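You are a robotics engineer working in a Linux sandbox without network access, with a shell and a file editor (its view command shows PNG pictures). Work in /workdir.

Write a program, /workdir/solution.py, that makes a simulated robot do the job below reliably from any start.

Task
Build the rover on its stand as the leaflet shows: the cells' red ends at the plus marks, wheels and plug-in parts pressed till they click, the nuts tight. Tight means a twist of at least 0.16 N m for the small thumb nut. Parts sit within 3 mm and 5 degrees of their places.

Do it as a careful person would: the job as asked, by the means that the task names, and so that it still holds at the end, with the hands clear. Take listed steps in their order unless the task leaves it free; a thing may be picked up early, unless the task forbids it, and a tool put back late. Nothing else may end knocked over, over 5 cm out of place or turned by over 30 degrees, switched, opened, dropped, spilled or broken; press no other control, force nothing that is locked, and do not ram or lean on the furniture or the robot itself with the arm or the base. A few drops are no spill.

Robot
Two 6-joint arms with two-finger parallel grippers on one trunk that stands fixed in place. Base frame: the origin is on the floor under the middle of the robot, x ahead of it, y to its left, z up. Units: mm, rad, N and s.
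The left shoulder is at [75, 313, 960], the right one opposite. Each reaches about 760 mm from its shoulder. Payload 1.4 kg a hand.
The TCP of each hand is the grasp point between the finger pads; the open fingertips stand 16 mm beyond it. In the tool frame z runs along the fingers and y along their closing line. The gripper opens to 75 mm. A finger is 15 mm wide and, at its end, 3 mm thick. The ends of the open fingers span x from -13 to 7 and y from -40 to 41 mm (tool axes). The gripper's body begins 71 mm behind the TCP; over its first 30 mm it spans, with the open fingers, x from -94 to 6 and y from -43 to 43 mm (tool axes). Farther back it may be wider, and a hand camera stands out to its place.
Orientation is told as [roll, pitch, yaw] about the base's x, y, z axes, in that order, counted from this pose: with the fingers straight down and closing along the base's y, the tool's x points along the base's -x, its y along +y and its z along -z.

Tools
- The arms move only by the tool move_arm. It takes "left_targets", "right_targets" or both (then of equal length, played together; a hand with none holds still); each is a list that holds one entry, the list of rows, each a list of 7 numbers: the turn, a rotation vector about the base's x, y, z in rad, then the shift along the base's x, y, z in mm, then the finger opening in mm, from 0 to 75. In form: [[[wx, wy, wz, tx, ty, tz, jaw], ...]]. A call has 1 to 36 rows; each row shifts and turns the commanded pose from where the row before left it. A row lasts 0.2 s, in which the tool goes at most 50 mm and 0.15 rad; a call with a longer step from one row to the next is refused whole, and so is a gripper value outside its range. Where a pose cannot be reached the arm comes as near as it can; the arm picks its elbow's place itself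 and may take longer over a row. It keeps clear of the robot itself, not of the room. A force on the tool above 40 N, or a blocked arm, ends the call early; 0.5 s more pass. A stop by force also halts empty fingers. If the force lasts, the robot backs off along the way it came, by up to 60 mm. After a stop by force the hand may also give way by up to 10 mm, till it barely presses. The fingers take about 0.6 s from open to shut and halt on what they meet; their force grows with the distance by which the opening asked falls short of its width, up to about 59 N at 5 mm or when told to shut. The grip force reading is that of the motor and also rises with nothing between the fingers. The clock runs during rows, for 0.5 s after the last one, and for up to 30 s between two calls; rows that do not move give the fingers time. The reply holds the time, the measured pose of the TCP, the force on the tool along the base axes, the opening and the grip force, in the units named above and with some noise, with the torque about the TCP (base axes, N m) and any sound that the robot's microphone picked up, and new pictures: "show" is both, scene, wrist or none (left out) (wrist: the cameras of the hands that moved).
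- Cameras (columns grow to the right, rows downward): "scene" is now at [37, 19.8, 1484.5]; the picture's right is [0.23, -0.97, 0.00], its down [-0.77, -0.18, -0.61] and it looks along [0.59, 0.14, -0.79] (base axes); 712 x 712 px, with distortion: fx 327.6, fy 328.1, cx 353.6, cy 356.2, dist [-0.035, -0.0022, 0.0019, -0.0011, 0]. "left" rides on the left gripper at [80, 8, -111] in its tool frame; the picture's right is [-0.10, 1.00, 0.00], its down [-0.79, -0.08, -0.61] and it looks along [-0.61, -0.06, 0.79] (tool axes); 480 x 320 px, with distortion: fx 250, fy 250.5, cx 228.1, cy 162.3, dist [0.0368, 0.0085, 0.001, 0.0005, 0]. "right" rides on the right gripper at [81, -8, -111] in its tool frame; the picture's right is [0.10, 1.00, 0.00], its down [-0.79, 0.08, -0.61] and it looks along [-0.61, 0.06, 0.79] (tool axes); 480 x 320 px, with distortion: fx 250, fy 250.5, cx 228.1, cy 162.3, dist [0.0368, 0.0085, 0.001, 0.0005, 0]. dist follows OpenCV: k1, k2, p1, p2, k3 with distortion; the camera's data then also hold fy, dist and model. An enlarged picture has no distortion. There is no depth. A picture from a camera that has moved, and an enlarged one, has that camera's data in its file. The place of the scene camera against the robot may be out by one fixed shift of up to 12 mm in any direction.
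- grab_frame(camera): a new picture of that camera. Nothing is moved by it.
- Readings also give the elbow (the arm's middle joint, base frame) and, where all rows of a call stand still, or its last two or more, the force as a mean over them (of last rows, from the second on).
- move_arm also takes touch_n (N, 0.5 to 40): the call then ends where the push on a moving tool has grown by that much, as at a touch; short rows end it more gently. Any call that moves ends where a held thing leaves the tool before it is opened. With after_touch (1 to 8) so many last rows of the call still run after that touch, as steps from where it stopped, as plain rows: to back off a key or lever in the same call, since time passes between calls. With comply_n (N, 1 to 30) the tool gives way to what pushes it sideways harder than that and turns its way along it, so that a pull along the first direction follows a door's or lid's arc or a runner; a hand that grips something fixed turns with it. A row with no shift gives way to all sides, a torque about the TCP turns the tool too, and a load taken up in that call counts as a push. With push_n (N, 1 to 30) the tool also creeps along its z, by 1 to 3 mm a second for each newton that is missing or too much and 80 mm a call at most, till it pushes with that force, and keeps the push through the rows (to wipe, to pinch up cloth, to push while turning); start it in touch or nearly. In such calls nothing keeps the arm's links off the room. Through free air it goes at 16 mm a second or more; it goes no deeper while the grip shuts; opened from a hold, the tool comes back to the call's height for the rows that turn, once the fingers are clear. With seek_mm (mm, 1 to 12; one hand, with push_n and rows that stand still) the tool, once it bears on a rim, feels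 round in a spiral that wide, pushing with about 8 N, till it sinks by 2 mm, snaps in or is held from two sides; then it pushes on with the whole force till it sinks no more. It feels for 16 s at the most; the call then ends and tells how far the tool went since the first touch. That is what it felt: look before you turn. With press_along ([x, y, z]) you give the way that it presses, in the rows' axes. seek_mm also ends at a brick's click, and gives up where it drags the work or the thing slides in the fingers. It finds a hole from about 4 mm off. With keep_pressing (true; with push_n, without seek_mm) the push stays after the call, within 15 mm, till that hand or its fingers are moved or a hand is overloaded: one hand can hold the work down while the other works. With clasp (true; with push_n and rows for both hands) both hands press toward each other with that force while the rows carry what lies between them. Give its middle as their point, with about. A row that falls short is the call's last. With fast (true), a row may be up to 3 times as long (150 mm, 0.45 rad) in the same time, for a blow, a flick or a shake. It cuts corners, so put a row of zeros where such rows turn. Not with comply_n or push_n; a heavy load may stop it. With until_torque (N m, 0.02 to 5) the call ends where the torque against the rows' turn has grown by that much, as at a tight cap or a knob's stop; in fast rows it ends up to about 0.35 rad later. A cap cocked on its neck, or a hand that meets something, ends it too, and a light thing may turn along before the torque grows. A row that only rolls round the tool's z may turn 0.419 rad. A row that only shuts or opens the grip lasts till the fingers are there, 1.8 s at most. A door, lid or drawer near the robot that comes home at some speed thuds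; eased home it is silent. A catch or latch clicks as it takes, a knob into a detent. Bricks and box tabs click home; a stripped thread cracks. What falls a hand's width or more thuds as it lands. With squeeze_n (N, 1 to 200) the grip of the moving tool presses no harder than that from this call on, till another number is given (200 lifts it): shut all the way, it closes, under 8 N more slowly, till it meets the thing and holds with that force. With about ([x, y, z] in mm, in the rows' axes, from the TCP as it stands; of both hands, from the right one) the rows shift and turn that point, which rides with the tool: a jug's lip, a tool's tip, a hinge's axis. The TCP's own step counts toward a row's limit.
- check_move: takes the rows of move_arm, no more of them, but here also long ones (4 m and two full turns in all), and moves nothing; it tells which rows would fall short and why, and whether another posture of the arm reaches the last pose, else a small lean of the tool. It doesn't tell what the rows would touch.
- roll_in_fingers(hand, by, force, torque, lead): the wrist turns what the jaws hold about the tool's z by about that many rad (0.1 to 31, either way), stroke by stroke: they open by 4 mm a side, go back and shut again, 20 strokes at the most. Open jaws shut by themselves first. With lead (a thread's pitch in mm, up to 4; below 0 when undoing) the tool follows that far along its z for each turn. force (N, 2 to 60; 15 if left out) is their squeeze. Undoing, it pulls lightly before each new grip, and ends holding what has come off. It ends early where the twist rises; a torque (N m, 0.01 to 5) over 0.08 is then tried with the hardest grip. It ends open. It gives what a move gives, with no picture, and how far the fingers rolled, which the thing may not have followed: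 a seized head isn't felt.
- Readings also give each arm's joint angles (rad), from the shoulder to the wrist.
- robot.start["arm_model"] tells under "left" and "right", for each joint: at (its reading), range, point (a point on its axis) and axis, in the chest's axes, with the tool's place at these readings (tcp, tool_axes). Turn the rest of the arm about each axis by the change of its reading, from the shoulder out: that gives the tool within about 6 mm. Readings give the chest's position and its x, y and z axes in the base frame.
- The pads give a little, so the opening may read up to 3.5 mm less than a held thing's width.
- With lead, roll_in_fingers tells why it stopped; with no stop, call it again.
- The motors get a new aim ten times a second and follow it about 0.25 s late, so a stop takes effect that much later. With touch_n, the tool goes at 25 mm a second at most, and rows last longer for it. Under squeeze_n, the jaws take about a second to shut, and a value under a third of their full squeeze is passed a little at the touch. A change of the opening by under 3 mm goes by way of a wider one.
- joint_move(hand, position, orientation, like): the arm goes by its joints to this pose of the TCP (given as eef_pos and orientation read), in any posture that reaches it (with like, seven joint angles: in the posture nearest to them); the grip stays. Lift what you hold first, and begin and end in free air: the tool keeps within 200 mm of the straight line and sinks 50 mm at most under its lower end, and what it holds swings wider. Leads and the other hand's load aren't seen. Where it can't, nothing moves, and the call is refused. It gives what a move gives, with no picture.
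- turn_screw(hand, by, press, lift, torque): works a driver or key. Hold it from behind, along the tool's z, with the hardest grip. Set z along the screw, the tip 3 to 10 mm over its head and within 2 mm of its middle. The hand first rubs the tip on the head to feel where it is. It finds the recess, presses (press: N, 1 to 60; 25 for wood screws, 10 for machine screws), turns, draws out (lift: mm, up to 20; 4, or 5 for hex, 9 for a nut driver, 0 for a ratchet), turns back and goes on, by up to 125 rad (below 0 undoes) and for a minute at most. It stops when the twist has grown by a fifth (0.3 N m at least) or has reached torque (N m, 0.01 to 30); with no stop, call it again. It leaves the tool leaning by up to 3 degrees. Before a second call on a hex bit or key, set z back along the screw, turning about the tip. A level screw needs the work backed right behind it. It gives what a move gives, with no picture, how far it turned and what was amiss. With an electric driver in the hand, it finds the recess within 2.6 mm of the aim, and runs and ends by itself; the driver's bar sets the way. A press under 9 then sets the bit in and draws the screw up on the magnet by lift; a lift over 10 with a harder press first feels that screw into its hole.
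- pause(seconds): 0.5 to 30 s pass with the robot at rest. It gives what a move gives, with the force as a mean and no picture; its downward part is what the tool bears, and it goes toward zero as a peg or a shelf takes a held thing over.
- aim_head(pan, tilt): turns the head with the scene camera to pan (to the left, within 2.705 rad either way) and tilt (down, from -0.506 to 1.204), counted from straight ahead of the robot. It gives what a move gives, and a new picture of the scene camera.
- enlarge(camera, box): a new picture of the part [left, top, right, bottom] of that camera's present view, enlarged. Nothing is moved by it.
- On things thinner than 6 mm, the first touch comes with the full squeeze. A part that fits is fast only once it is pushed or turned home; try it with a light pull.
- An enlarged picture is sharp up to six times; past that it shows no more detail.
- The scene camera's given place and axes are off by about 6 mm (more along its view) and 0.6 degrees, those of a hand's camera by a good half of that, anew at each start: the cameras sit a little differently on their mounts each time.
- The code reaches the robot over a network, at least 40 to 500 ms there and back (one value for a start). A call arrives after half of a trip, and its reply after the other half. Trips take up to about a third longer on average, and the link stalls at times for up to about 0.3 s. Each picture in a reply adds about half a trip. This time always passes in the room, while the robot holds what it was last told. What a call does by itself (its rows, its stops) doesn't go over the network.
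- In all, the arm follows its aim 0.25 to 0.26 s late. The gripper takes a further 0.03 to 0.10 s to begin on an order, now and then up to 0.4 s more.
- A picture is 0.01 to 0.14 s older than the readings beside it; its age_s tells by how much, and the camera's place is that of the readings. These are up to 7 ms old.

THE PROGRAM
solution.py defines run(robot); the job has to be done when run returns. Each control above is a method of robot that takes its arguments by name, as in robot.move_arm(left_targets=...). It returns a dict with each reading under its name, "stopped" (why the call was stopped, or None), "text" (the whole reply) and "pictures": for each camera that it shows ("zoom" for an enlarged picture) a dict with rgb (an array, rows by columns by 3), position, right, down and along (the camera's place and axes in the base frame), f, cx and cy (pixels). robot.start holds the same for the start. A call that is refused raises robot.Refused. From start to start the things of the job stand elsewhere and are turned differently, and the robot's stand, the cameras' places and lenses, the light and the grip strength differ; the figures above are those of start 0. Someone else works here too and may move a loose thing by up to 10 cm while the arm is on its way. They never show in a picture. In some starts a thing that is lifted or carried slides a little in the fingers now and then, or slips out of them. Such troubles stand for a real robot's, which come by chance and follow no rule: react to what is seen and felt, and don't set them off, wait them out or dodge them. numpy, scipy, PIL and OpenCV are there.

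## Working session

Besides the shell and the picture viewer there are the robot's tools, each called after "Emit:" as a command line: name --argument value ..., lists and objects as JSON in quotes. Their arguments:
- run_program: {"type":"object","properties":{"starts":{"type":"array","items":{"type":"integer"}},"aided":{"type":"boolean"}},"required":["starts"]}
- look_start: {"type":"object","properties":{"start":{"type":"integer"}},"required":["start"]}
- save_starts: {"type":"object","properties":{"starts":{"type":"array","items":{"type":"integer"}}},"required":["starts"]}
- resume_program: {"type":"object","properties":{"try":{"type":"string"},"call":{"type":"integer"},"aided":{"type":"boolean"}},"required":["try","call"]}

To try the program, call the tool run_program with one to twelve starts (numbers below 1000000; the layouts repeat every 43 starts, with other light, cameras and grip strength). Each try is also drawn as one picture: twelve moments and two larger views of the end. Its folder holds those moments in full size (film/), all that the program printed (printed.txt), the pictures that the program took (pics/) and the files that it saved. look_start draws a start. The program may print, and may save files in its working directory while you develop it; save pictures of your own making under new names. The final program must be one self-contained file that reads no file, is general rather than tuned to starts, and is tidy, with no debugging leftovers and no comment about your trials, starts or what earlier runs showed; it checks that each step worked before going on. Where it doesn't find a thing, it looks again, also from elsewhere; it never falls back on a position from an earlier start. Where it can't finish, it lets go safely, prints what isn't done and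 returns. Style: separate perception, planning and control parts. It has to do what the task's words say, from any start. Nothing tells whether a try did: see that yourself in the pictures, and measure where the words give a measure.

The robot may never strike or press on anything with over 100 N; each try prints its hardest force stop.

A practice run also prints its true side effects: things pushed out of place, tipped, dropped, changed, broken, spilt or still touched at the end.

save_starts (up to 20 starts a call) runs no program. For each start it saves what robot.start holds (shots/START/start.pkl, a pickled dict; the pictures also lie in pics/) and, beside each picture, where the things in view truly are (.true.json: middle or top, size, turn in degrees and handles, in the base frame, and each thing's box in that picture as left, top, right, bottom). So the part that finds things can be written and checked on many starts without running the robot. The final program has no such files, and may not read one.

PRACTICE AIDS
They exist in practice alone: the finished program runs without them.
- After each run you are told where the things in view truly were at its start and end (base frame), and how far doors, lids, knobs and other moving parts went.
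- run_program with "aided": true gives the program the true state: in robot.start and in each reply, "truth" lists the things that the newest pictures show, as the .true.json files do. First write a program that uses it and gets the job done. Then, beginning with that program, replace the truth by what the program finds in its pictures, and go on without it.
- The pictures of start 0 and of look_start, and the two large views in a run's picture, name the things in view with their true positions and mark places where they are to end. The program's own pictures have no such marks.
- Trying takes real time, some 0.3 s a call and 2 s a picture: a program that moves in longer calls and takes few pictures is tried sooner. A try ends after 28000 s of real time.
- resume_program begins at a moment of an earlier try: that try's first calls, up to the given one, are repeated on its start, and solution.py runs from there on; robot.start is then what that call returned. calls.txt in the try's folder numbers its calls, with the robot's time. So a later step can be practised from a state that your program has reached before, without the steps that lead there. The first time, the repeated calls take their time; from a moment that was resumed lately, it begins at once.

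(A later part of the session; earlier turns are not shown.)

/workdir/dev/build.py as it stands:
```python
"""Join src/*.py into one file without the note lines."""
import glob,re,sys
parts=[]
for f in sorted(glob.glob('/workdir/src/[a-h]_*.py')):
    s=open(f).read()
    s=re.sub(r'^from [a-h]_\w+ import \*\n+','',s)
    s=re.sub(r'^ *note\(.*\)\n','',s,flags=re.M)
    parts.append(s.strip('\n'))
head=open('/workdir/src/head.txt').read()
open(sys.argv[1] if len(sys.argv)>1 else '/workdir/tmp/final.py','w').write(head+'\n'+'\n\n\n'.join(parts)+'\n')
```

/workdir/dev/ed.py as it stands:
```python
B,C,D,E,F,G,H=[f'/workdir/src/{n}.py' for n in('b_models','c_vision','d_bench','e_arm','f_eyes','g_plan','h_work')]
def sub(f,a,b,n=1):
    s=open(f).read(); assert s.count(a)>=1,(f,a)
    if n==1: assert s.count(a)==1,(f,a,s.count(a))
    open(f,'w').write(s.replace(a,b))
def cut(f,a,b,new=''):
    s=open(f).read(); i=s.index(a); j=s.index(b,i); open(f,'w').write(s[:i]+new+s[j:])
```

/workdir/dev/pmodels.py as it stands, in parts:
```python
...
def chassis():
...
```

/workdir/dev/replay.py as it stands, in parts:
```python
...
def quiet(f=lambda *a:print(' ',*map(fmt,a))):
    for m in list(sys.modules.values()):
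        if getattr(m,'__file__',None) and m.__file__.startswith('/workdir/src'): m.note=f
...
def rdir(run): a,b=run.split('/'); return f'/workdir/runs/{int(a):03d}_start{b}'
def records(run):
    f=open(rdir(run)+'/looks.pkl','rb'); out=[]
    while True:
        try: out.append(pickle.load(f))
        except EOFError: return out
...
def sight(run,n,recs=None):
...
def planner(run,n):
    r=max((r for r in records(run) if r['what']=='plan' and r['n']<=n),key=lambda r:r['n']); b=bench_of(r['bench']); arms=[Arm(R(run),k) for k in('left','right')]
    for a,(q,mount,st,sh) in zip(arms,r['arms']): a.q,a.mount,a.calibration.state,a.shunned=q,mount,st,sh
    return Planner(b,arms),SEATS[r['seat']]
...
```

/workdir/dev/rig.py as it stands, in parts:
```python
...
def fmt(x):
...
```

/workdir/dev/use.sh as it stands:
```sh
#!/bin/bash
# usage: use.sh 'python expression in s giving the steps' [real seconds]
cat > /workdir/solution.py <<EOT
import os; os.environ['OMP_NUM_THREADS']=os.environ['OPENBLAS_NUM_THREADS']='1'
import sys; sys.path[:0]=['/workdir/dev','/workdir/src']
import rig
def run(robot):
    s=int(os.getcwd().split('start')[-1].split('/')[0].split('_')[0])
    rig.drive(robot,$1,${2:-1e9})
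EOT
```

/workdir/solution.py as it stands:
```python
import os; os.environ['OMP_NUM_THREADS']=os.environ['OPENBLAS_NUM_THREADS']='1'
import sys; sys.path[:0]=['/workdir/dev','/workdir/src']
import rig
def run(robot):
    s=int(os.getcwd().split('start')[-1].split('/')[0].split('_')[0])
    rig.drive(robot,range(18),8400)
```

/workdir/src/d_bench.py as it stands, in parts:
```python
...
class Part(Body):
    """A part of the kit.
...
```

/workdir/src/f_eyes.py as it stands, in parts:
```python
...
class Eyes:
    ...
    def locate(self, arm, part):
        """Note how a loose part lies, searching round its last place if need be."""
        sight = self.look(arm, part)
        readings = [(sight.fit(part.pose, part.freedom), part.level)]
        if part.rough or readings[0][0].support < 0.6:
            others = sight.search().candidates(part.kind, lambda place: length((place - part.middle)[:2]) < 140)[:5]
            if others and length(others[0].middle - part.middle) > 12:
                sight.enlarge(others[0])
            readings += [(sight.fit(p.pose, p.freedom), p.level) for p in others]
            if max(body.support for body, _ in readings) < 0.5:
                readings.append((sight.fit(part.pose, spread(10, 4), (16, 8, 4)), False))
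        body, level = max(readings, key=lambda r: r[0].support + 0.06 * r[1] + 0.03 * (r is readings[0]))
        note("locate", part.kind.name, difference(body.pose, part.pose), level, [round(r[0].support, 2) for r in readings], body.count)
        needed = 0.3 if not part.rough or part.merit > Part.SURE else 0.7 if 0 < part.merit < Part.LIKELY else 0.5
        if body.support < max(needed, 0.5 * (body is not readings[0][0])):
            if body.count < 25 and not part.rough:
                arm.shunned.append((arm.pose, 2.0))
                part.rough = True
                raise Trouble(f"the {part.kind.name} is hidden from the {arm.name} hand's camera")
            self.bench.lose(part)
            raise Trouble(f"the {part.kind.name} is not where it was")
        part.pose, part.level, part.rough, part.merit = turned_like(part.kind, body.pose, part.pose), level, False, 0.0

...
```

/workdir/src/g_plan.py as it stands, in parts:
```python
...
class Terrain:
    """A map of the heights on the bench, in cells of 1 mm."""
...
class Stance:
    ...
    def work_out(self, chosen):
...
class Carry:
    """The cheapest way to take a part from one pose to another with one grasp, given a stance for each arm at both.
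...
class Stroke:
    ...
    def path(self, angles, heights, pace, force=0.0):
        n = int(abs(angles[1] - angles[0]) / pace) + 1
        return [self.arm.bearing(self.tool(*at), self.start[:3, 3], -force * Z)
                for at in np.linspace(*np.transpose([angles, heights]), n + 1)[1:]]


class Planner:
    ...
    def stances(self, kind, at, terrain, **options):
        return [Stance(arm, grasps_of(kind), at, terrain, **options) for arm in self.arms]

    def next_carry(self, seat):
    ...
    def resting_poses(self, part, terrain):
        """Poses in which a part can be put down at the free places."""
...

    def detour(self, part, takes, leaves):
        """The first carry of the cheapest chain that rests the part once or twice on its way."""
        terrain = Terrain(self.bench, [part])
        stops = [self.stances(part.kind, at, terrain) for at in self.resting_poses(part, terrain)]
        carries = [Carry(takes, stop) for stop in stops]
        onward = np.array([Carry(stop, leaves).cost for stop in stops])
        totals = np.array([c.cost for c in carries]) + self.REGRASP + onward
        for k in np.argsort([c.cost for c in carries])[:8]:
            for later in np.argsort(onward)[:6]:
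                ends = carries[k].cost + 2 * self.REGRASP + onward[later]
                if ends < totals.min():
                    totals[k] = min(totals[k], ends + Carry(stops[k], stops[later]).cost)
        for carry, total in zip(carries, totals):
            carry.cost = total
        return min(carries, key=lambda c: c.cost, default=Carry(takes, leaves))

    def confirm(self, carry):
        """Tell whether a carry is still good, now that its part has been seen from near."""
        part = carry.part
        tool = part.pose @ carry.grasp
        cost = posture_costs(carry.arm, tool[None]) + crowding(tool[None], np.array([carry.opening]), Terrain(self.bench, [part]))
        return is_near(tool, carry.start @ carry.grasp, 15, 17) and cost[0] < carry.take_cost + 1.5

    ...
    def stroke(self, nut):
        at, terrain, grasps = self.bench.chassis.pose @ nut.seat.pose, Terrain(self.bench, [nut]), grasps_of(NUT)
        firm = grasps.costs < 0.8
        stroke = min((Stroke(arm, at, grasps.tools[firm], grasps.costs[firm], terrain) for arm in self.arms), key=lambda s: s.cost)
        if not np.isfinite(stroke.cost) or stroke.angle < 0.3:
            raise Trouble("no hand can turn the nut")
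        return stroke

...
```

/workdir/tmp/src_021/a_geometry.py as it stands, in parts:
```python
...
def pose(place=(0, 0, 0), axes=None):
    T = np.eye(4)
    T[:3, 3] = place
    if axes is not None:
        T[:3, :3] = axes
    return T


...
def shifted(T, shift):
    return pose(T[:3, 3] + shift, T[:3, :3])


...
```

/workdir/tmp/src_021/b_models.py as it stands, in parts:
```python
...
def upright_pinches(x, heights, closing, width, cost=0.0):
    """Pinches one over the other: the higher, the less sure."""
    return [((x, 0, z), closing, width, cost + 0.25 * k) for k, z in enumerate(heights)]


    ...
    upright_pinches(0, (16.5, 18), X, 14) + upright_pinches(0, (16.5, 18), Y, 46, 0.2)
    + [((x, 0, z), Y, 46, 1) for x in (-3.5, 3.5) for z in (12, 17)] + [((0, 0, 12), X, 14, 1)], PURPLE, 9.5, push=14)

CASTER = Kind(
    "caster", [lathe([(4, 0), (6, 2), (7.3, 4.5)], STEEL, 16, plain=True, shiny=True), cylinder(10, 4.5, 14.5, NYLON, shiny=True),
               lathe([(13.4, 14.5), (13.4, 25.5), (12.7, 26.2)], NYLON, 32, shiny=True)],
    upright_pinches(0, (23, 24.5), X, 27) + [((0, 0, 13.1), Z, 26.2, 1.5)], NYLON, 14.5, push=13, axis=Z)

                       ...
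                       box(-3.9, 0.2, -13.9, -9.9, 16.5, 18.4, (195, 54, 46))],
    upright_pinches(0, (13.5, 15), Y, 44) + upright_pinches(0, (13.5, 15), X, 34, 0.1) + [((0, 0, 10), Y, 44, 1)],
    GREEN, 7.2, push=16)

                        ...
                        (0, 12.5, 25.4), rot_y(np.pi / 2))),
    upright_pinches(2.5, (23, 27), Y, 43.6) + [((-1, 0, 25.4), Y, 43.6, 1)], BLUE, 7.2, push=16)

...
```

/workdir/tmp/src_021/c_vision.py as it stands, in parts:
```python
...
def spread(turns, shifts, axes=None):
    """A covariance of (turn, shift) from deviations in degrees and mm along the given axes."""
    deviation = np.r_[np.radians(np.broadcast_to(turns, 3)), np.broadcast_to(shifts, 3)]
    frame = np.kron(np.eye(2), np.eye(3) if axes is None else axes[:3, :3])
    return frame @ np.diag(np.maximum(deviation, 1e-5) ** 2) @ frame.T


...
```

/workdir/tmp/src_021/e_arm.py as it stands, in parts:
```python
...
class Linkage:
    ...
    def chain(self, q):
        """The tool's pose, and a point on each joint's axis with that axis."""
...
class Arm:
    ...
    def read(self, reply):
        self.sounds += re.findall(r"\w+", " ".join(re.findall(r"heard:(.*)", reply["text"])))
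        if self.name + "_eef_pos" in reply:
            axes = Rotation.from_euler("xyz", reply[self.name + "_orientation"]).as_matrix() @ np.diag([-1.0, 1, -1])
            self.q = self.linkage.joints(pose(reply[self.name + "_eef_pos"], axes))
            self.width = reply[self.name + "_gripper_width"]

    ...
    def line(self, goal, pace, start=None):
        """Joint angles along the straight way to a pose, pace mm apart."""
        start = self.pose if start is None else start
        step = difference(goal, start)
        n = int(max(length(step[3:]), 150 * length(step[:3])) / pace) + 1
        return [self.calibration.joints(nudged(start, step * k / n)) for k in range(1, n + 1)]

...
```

```bash
cd /workdir; cat > tmp/t_loc.py <<'EOF'
import sys,re; sys.path[:0]=['/workdir/dev']
from replay import *
def loc(run,n,move=None,recs=None):
    s=sight(run,n,recs); s.enlarge=lambda p:None
    e=object.__new__(Eyes); e.bench=s.bench; e.look=lambda a,p:s
    class A: shunned=[]; pose=np.eye(4); name='x'
    if move is not None: s.part.pose=shifted(s.part.pose,move); s.search=lambda: type('S',(),dict(candidates=lambda *a:[]))()
    try: e.locate(A,s.part); return 'ok'
    except Trouble as t: return str(t)
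for n in (135,149,202): print(n,loc('21/4',n))
quiet(lambda *a:print('   ',a[1],fmt(a[4]),a[5],end=' '))
rng=np.random.default_rng(0)
for run in ('21/3','21/9'):
    recs=records(run)
    ns=[int(l.split()[0]) for l in open(rdir(run)+'/log.txt') if ' locate ' in l][::2]
    for n in ns:
        a=rng.uniform(0,6.3); print(loc(run,n,np.array([45*np.cos(a),45*np.sin(a),0]),recs)[:30])
EOF
python3 tmp/t_loc.py; grep -h " locate " runs/021_*/log.txt | python3 -c "
import sys,re
for l in sys.stdin:
    v=list(map(float,re.findall(r'\[(.*?)\]',l)[0].split()))
    if max(v)<0.6: print(l.strip()[:150])" | grep -v "caster"
```

```text
  locate line sensor <5.2 -3.9 -19.2 | 1.1 1.7 7.0> False [0.18 0.42 0.34 0.49 0.51 0.38] 372
135 ok
  locate line sensor <4.5 -7.2 -16.1 | 1.7 1.1 7.2> False [0.20 0.47 0.53 0.37 0.60 0.42] 357
149 ok
  locate line sensor <3.6 -4.0 -19.5 | 0.9 -3.5 2.5> False [0.19 0.46 0.53 0.36 0.42] 365
202 ok
    cell [0.10 0.09] 122 the cell is not where it was
    cell [0.00 0.00] 156 the cell is not where it was
    line sensor [0.02 0.03] 320 the line sensor is not where i
    caster [0.60] 8 ok
    motor [0.29 0.49] 177 the motor is not where it was
    motor [0.08 0.08] 232 the motor is not where it was
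    wheel [0.03 0.03] 217 the wheel is not where it was
    wheel [0.01 0.03] 171 the wheel is not where it was
    spacer [0.58] 65 ok
    spacer [0.09 0.07] 120 the spacer is not where it was
    spacer [0.13 0.15] 190 the spacer is not where it was
    deck [0.19 0.19] 599 the deck is not where it was
    nut [0.05 0.09] 58 the nut is not where it was
    nut [0.09 0.16] 85 the nut is not where it was
    nut [0.00 0.00] 140 the nut is not where it was
    beacon [0.01 0.01] 141 the beacon is not where it was
    distance sensor [0.02 0.02] 344 the distance sensor is not whe
    control module [0.00 0.00] 477 the control module is not wher
    cell [0.05 0.05] 173 the cell is not where it was
    cell [0.50] 256 ok
    line sensor [0.04 0.11] 312 the line sensor is not where i
    caster [0.04 0.08] 49 the caster is not where it was
    motor [0.26 0.33] 170 the motor is not where it was
    motor [0.25 0.25] 173 the motor is not where it was
    motor [0.43 0.50] 80 ok
    wheel [0.12 0.10] 182 the wheel is not where it was
    wheel [0.06 0.05] 183 the wheel is not where it was
    spacer [0.37 0.50] 169 ok
    spacer [0.30 0.29] 44 the spacer is not where it was
    spacer [0.00 0.00] 167 the spacer is not where it was
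    deck [0.09 0.10] 434 the deck is not where it was
    nut [0.10 0.08] 138 the nut is not where it was
    nut [0.33 0.26] 34 ok
    nut [0.00 0.00] 79 the nut is not where it was
    nut [0.17 0.11] 73 the nut is not where it was
    beacon [0.00 0.00] 83 the beacon is not where it was
    distance sensor [0.11 0.13] 355 the distance sensor is not whe
    control module [0.24 0.24] 133 the control module is not wher
118 locate line sensor <0.0 -0.0 0.1 | -0.4 -0.7 0.0> True [0.31] 187
121 locate line sensor <0.0 0.0 0.0 | 0.0 0.0 0.0> True [0.00] 0
127 locate line sensor <-0.0 0.0 0.0 | 0.3 -0.0 0.0> True [0.00] 52
156 locate line sensor <0.0 0.0 0.0 | 0.0 0.0 0.0> True [0.00] 0
921 locate beacon <0.1 -0.1 20.4 | -0.3 0.0 0.0> True [0.49 0.53] 79
765 locate beacon <-0.1 0.0 0.0 | -0.4 -0.1 0.0> True [0.40 0.37] 76
768 locate beacon <-0.0 -0.1 0.0 | 0.0 0.1 -0.0> True [0.46 0.41] 93
135 locate line sensor <0.0 -0.1 -2.2 | -0.8 -0.2 0.0> True [0.18] 345
149 locate line sensor <-0.1 -0.2 -1.8 | -0.9 -0.6 -0.0> True [0.20] 334
202 locate line sensor <0.1 -0.1 -1.5 | -0.7 -0.7 0.0> True [0.19] 323
914 locate beacon <0.0 0.0 -0.0 | 0.1 0.2 -0.0> True [0.54 0.52 0.54] 123
671 locate nut <-0.0 -0.0 0.0 | 0.3 0.2 -0.0> True [0.00] 152
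```

```bash
cd /workdir; cat > tmp/e6.py <<'EOF'
import sys; sys.path[:0]=['/workdir/dev']
from ed import *
sub(F,'''            if max(body.support for body, _ in readings) < 0.5:
                readings.append((sight.fit(part.pose, spread(10, 4), (16, 8, 4)), False))
''','')
sub(F,'''        needed = 0.3 if not part.rough or part.merit > Part.SURE else 0.7 if 0 < part.merit < Part.LIKELY else 0.5
        if body.support < max(needed, 0.5 * (body is not readings[0][0])):
''','''        if body.support < (0.3 if not part.rough or part.merit > Part.SURE else 0.7 if 0 < part.merit < Part.LIKELY else 0.5):
''')
sub(B,'''    upright_pinches(0, (23, 24.5), X, 27) + [((0, 0, 13.1), Z, 26.2, 1.5)], NYLON''','''    upright_pinches(0, (23, 24.5), X, 27) + [((0, 0, 13.1), Z, 26.2, 1.5), ((0, 0, 17.5), X, 27, 1.5), ((0, 0, 9.5), X, 20, 2.5)],
    NYLON''')
sub(B,'''    upright_pinches(2.5, (23, 27), Y, 43.6) + [((-1, 0, 25.4), Y, 43.6, 1)], BLUE''','''    upright_pinches(2.5, (23, 27), Y, 43.6) + [((-1, 0, 25.4), Y, 43.6, 1), ((0, 0, 10.8), X, 17.8, 2), ((0, 0, 10.8), Y, 25.4, 2)]
    + [((-1, y, 25.4), X, 14, 2) for y in (-12.5, 12.5)],
    BLUE''')
sub(B,''' + [((0, 0, 12), X, 14, 1)], PURPLE''',''' + [((0, 0, 12), X, 14, 1)]
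    + [((x, 0, 10), Z, 20.3, 2) for x in (-2, 2)],
    PURPLE''')
sub(B,''' + [((0, 0, 10), Y, 44, 1)],
''','''
    + [((0, 0, 10), Y, 44, 1), ((0, 0, 10), X, 34, 1.5), ((0, 0, 3.6), Y, 36, 2.5), ((0, 0, 3.6), X, 26, 2.5)],
''')
cut(G,'''    def detour(self''','''    def confirm(''','''    def detour(self, part, takes, leaves):
        """The first carry of the cheapest chain that rests the part on its way, once if that will do."""
        terrain = Terrain(self.bench, [part])
        stops = [self.stances(part.kind, at, terrain) for at in self.resting_poses(part, terrain)]
        carries = [Carry(takes, stop) for stop in stops]
        first = np.array([c.cost for c in carries]) + self.REGRASP
        onward = np.array([Carry(stop, leaves).cost for stop in stops])
        if len(stops) and (first + onward).min() > first.min() + onward.min() + 1.5 * self.REGRASP:
            for stance in itertools.chain(*stops):
                stance.work_out(np.arange(len(stance.costs)))
            costs = np.array([np.concatenate([s.costs + s.grasps.costs / 2 for s in stop]) for stop in stops])
            for _ in range(3):
                onward = np.minimum(onward, (costs + (costs + onward[:, None]).min(axis=0)).min(axis=1) + self.REGRASP)
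        for carry, total in zip(carries, first + onward):
            carry.cost = total
        return min(carries, key=lambda c: c.cost, default=Carry(takes, leaves))

''')
EOF
python3 tmp/e6.py; export OMP_NUM_THREADS=1; (time timeout 550 python3 tmp/t_any.py 1 21/14,21/9,21/3,21/0 2,3 4) > tmp/a1.txt 2>&1 &  (time timeout 550 python3 tmp/t_any.py 1 21/14,21/9,21/3,21/0 16,17 3) > tmp/a2.txt 2>&1; wait; cat tmp/a1.txt tmp/a2.txt
```

```text
line sensor [0. 0. 1.] ['ok1', 'ok1', 'ok1', 'ok1']
line sensor [-0.  0. -1.] ['ok3', 'ok4', 'ok3', 'ok4']
line sensor [0.  0.9 0.5] ['ok2', 'ok2', 'ok2', 'ok2']
line sensor [-0.  -0.9  0.5] ['ok2', 'ok2', 'ok2', 'ok2']
line sensor [1. 0. 0.] ['ok2', 'ok3', 'ok3', 'ok3']
line sensor [-0. -1.  0.] ['ok3', 'ok2', 'ok3', 'ok2']
line sensor [-1.  0.  0.] ['ok3', 'ok2', 'ok2', 'ok2']
line sensor [0. 1. 0.] ['no hand can ge0@616,45', 'ok2', 'ok2', 'ok2']
caster [0. 0. 1.] ['ok1', 'ok1', 'ok1', 'ok1']
caster [-0.  0. -1.] ['ok4', 'ok4', 'ok3', 'ok3']
caster [-0.9 -0.4  0.3] ['ok1', 'ok2', 'ok2', 'ok2']
caster [-0.3  1.   0. ] ['ok2', 'ok2', 'ok2', 'ok2']

real	2m46.985s
user	2m45.988s
sys	0m0.280s
distance sensor [0. 0. 1.] ['ok1', 'ok1', 'ok1']
distance sensor [ 0.1  0.  -1. ] ['ok4', 'ok5', 'ok4']
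distance sensor [-0.  -0.8  0.6] ['ok1', 'ok2', 'ok1']
distance sensor [0.  0.8 0.6] ['ok2', 'ok2', 'ok1']
distance sensor [ 0.2 -0.8  0.5] ['ok1', 'ok1', 'ok2']
distance sensor [0.3 0.8 0.5] ['ok2', 'ok2', 'ok2']
distance sensor [ 0.4 -0.8  0.4] ['ok2', 'ok2', 'ok1']
distance sensor [-1.   0.  -0.1] ['ok3', 'no hand can ge0@645,204', 'ok3']
distance sensor [ 1.   0.  -0.1] ['ok3', 'ok3', 'ok3']
control module [0. 0. 1.] ['ok1', 'ok1', 'ok1']
control module [ 0.  -0.1 -1. ] ['ok3', 'ok3', 'ok4']
control module [-0.9  0.   0.5] ['ok2', 'ok2', 'ok1']
control module [0.9 0.  0.5] ['ok2', 'ok2', 'ok3']
control module [1. 0. 0.] ['ok3', 'ok3', 'ok2']
control module [0. 1. 0.] ['ok2', 'ok2', 'ok1']
control module [-1.  0.  0.] ['ok2', 'ok2', 'ok2']
control module [-0. -1.  0.] ['ok2', 'ok2', 'ok1']

real	1m37.672s
user	1m35.701s
sys	0m1.278s
```

```bash
cd /workdir; cat > tmp/t_plans.py <<'EOF'
import sys,time; sys.path[:0]=['/workdir/dev']
from replay import *
for s in sys.argv[1].split(','):
    run=f'21/{s}'; recs=records(run); log=open(rdir(run)+'/log.txt').read().split('\n'); seen=set(); line=[]
    for r in recs:
        if r['what']=='plan' and r['seat'] not in seen:
            seen.add(r['seat']); P,seat=planner(run,r['n']); old=[l for l in log if l.startswith(f"{r['n']} carry {seat.name} ")]
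            old=old[0].split(seat.name)[1] if old else '?'
            try: c=P.next_carry(seat); new=' '+fmt(c)
            except Trouble as e: new=str(e)
            key=lambda t:(t.split()[0],t.split()[3],'->' in t)
            if key(old)!=key(new) or float(new.split()[2])>5: print(s,seat.name,'\n   ',old[:110],'\n   ',new[:110],flush=True)
            if seat.kind is NUT:
                nut=c.part; nut.seat=seat; nut.pose=P.bench.chassis.pose@seat.pose
                try: st=P.stroke(nut); line.append(f'{st.arm.name[0]}{st.cost:.1f}/{np.degrees(st.angle):.0f}')
                except Trouble as e: line.append(str(e))
    print(s,'strokes',line,flush=True)
EOF
export OMP_NUM_THREADS=1; timeout 570 python3 tmp/t_plans.py 0,3,4,5,6 > tmp/a1.txt 2>&1 & timeout 570 python3 tmp/t_plans.py 9,10,11,12,13,14 > tmp/a2.txt 2>&1; wait; cat tmp/a1.txt tmp/a2.txt
```

```text
0 left motor 
     left cost 11.0 w25 +12 +12 (12, 9, 44, 0.3) (12, 10, 44, 0.32) from [579. 249. 772.] -> [430. 467. 762.] 
     left cost 11.1 w25 +12 +12 (12, 9, 44, 0.3) (12, 10, 44, 0.32) from [579. 249. 772.] -> [430. 467. 762.]
0 right motor 
     left cost 9.8 w25 +8 +6 (32, 23, 28, 0.32) (32, 24, 28, 0.25) from [ 431. -123.  772.] 
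     left cost 9.9 w25 +8 +6 (32, 23, 28, 0.32) (32, 24, 28, 0.25) from [ 431. -123.  772.]
0 rear spacer 
     left cost 16.7 w12 +12 +12 (2, 2, 52, 0.32) (2, -2, 52, 0.32) from [391. 354. 756.] -> [401.   5. 756.] 
     left cost 16.7 w12 +12 +12 (2, 2, 52, 0.32) (2, -2, 52, 0.32) from [391. 354. 756.] -> [401.   5. 756.]
0 deck 
     right cost 10.1 w25 +12 +14 (37, 0, 14, 0.32) (37, 0, 14, 0.17) from [ 593. -209.  772.] 
     right cost 10.4 w25 +12 +14 (45, 0, 7, 0.32) (45, 0, 7, 0.26) from [ 593. -209.  772.]
0 rear nut 
     left cost 9.1 w22 +12 +14 (45, 0, 7, 0.31) (45, 0, 7, 0.32) from [ 501. -136.  766.] 
     left cost 9.1 w22 +12 +14 (45, 0, 7, 0.31) (45, 0, 7, 0.32) from [ 501. -136.  766.]
0 beacon 
     right cost 9.8 w21 +12 +14 (44, 0, 7, 0.32) (45, 0, 7, 0.2) from [668. -85. 760.] 
     right cost 10.6 w21 +12 +14 (44, 0, 7, 0.32) (45, 0, 7, 0.2) from [668. -85. 760.]
0 distance sensor 
     right cost 8.8 w44 +12 +14 (44, 0, 7, 0.3) (45, 0, 7, 0.26) from [616. -85. 760.] 
     right cost 8.8 w44 +12 +12 (29, 0, 22, 0.29) (30, 0, 22, 0.26) from [616. -85. 760.] -> [414.  15. 750.]
0 control module 
     left cost 9.3 w44 +12 +14 (45, 0, 7, 0.14) (45, 0, 7, 0.29) from [558. -86. 760.] 
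     left cost 9.7 w44 +12 +14 (45, 0, 7, 0.14) (45, 0, 7, 0.29) from [558. -86. 760.]
0 strokes ['l3.8/75', 'l2.3/110', 'r2.9/90']
3 strokes ['r1.8/115', 'l0.9/160', 'r0.9/160']
4 caster 
     left cost 9.4 w27 +8 +14 (45, 0, 7, 0.18) (44, 0, 7, 0.25) from [622. -29. 743.] 
     left cost 9.6 w27 +8 +14 (45, 0, 7, 0.18) (44, 0, 7, 0.25) from [622. -29. 743.]
4 left motor 
     right cost 6.5 w25 +12 +8 (28, -18, 29, 0.32) (28, -17, 29, 0.32) from [473. 142. 765.] 
     right cost 6.5 w25 +12 +8 (28, -18, 29, 0.32) (28, -17, 29, 0.32) from [473. 142. 765.]
4 rear spacer 
     left cost 4.8 w12 +12 +12 (29, 0, 81, 0.15) (30, 0, 81, 0.28) from [618. 232. 757.] -> [316.  -4. 757.] 
     left cost 5.1 w12 +12 +12 (29, 0, 81, 0.15) (30, 0, 81, 0.28) from [618. 232. 757.] -> [316.  -4. 757.]
4 strokes ['r2.2/110', 'r1.1/160', 'r0.9/160']
5 strokes ['r1.1/160', 'r0.9/160', 'r0.9/160']
6 right motor 
     right cost 5.2 w25 +12 +12 (0, 0, 52, 0.32) (0, 0, 52, 0.32) from [ 371. -149.  766.] -> [ 356. -382.  756.] 
     right cost 5.5 w25 +12 +12 (0, 0, 52, 0.32) (0, 0, 52, 0.32) from [ 371. -149.  766.] -> [ 356. -382.  756.]
6 left spacer 
     left cost 7.2 w12 +8 +14 (37, 2, 15, 0.32) (52, 0, 74, 0.14) from [659. 308. 750.] 
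     left cost 7.4 w12 +8 +14 (37, 2, 15, 0.32) (52, 0, 74, 0.14) from [659. 308. 750.]
6 right spacer 
     left cost 5.5 w12 +8 +14 (37, 2, 15, 0.19) (52, 0, 74, 0.12) from [397. 251. 760.] 
     left cost 5.7 w12 +8 +14 (37, 2, 15, 0.19) (52, 0, 74, 0.12) from [397. 251. 760.]
6 deck 
     right cost 5.1 w25 +12 +14 (29, 0, 22, 0.32) (29, 0, 22, 0.29) from [ 531. -239.  766.] 
     right cost 5.1 w25 +12 +14 (29, 0, 22, 0.32) (29, 0, 22, 0.29) from [ 531. -239.  766.]
6 rear nut 
     left cost 5.3 w22 +12 +14 (29, 0, 22, 0.2) (29, 0, 22, 0.17) from [ 441. -164.  760.] 
     left cost 6.3 w22 +12 +14 (37, 0, 15, 0.29) (37, 0, 15, 0.32) from [ 441. -164.  760.]
6 beacon 
     right cost 6.2 w21 +12 +14 (37, 0, 14, 0.32) (37, 0, 14, 0.28) from [ 609. -118.  754.] 
     right cost 6.3 w21 +12 +14 (37, 0, 14, 0.32) (37, 0, 14, 0.28) from [ 609. -118.  754.]
6 control module 
     right cost 4.9 w44 +12 +12 (14, 0, 37, 0.32) (15, 0, 37, 0.31) from [ 499. -115.  754.] -> [360.  -9. 744.] 
     right cost 5.2 w44 +12 +12 (14, 0, 37, 0.32) (15, 0, 37, 0.31) from [ 499. -115.  754.] -> [360.  -9. 744.]
6 strokes ['l3.2/95', 'l1.3/155', 'r2.3/105']
9 left motor 
     left cost 5.0 w25 +12 +12 (0, 0, 52, 0.32) (0, 0, 52, 0.32) from [518. 179. 775.] -> [403. 409. 765.] 
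     left cost 5.5 w25 +12 +12 (0, 0, 52, 0.32) (0, 0, 52, 0.32) from [518. 179. 775.] -> [403. 409. 765.]
9 rear spacer 
     left cost 6.3 w12 +12 +14 (38, 0, 14, 0.32) (37, 0, 14, 0.27) from [679. 275. 767.] 
     left cost 6.4 w12 +12 +8 (38, 0, 14, 0.32) (37, 0, 14, 0.28) from [679. 275. 767.]
9 rear nut 
     right cost 6.4 w22 +12 +14 (37, 0, 14, 0.27) (37, 0, 14, 0.32) from [ 420. -165.  769.] 
     right cost 6.4 w22 +12 +14 (37, 0, 14, 0.27) (37, 0, 14, 0.32) from [ 420. -165.  769.]
9 strokes ['r3.3/85', 'l1.9/115', 'r1.6/125']
10 caster 
     left cost 10.7 w27 +12 +12 (33, -2, 18, 0.2) (34, -2, 18, 0.23) from [648. 171. 750.] -> [373. 204. 760.] 
     left cost 10.8 w27 +12 +12 (33, -2, 18, 0.2) (34, -2, 18, 0.23) from [648. 171. 750.] -> [373. 204. 760.]
10 left motor 
     left cost 5.0 w25 +12 +8 (19, 18, 43, 0.32) (19, 18, 43, 0.23) from [511. 192. 765.] 
     left cost 5.2 w25 +12 +8 (19, 18, 43, 0.32) (19, 18, 43, 0.23) from [511. 192. 765.]
10 rear spacer 
     left cost 6.2 w12 +12 +14 (37, 0, 14, 0.26) (37, 0, 14, 0.3) from [674. 293. 756.] 
     left cost 6.2 w12 +12 +14 (37, 0, 14, 0.26) (37, 0, 14, 0.3) from [674. 293. 756.]
10 strokes ['r3.1/95', 'l1.7/125', 'r1.3/155']
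11 left spacer 
     left cost 6.1 w12 +8 +14 (37, 2, 15, 0.32) (52, 0, 74, 0.12) from [542. 351. 752.] 
     left cost 6.4 w12 +8 +14 (37, 2, 15, 0.32) (52, 0, 74, 0.12) from [542. 351. 752.]
11 right spacer 
     left cost 5.6 w12 +12 +8 (37, -2, 14, 0.23) (52, 0, 74, 0.16) from [399. 303. 762.] 
     left cost 5.7 w12 +12 +8 (37, -2, 14, 0.23) (52, 0, 74, 0.16) from [399. 303. 762.]
11 strokes ['l1.0/160', 'l0.9/160', 'l0.9/160']
12 rear spacer 
     left cost 6.5 w12 +12 +14 (38, 0, 13, 0.17) (37, 0, 14, 0.3) from [705. 300. 766.] 
     left cost 6.7 w12 +12 +14 (38, 0, 13, 0.17) (37, 0, 14, 0.3) from [705. 300. 766.]
12 rear nut 
     left cost 6.0 w22 +12 +14 (29, 0, 22, 0.3) (30, 0, 22, 0.16) from [ 458. -104.  769.] 
     left cost 6.5 w22 +12 +14 (37, 0, 14, 0.32) (37, 0, 14, 0.32) from [ 458. -104.  769.]
12 strokes ['l3.2/90', 'l1.3/155', 'r2.1/125']
13 rear cell 
     left cost 5.1 w18 +12 +6 (29, 0, 22, 0.25) (31, 9, 22, 0.25) from [454. 215. 761.] 
     left cost 5.3 w18 +12 +6 (29, 0, 22, 0.25) (31, 9, 22, 0.25) from [454. 215. 761.]
13 left motor 
     right cost 7.1 w25 +12 +8 (28, -18, 29, 0.18) (28, -17, 29, 0.31) from [532. 128. 764.] 
     right cost 7.5 w25 +12 +8 (28, -18, 29, 0.18) (28, -17, 29, 0.31) from [532. 128. 764.]
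13 rear spacer 
     left cost 8.9 w12 +12 +8 (45, 0, 7, 0.21) (44, 0, 7, 0.29) from [698. 206. 756.] 
     left cost 8.9 w12 +12 +8 (45, 0, 6, 0.3) (44, 0, 7, 0.29) from [698. 206. 756.]
13 strokes ['r2.9/85', 'r2.0/125', 'r1.0/160']
14 strokes ['r1.8/120', 'l0.9/160', 'r0.9/160']
```

```bash
cd /workdir; df -h . | tail -1; du -sh runs; python3 dev/build.py; python3 dev/lint.py | grep -v "unused local\|in top" | grep -v "long" | head; rm -rf tmp/src_022; cp -r src tmp/src_022; dev/use.sh 'range(18)' 8400
```

```text
/dev/vda        252G  3.8G   78G   5% /
1.5G	runs
unknown attrs {'pause'}
never used set()
```

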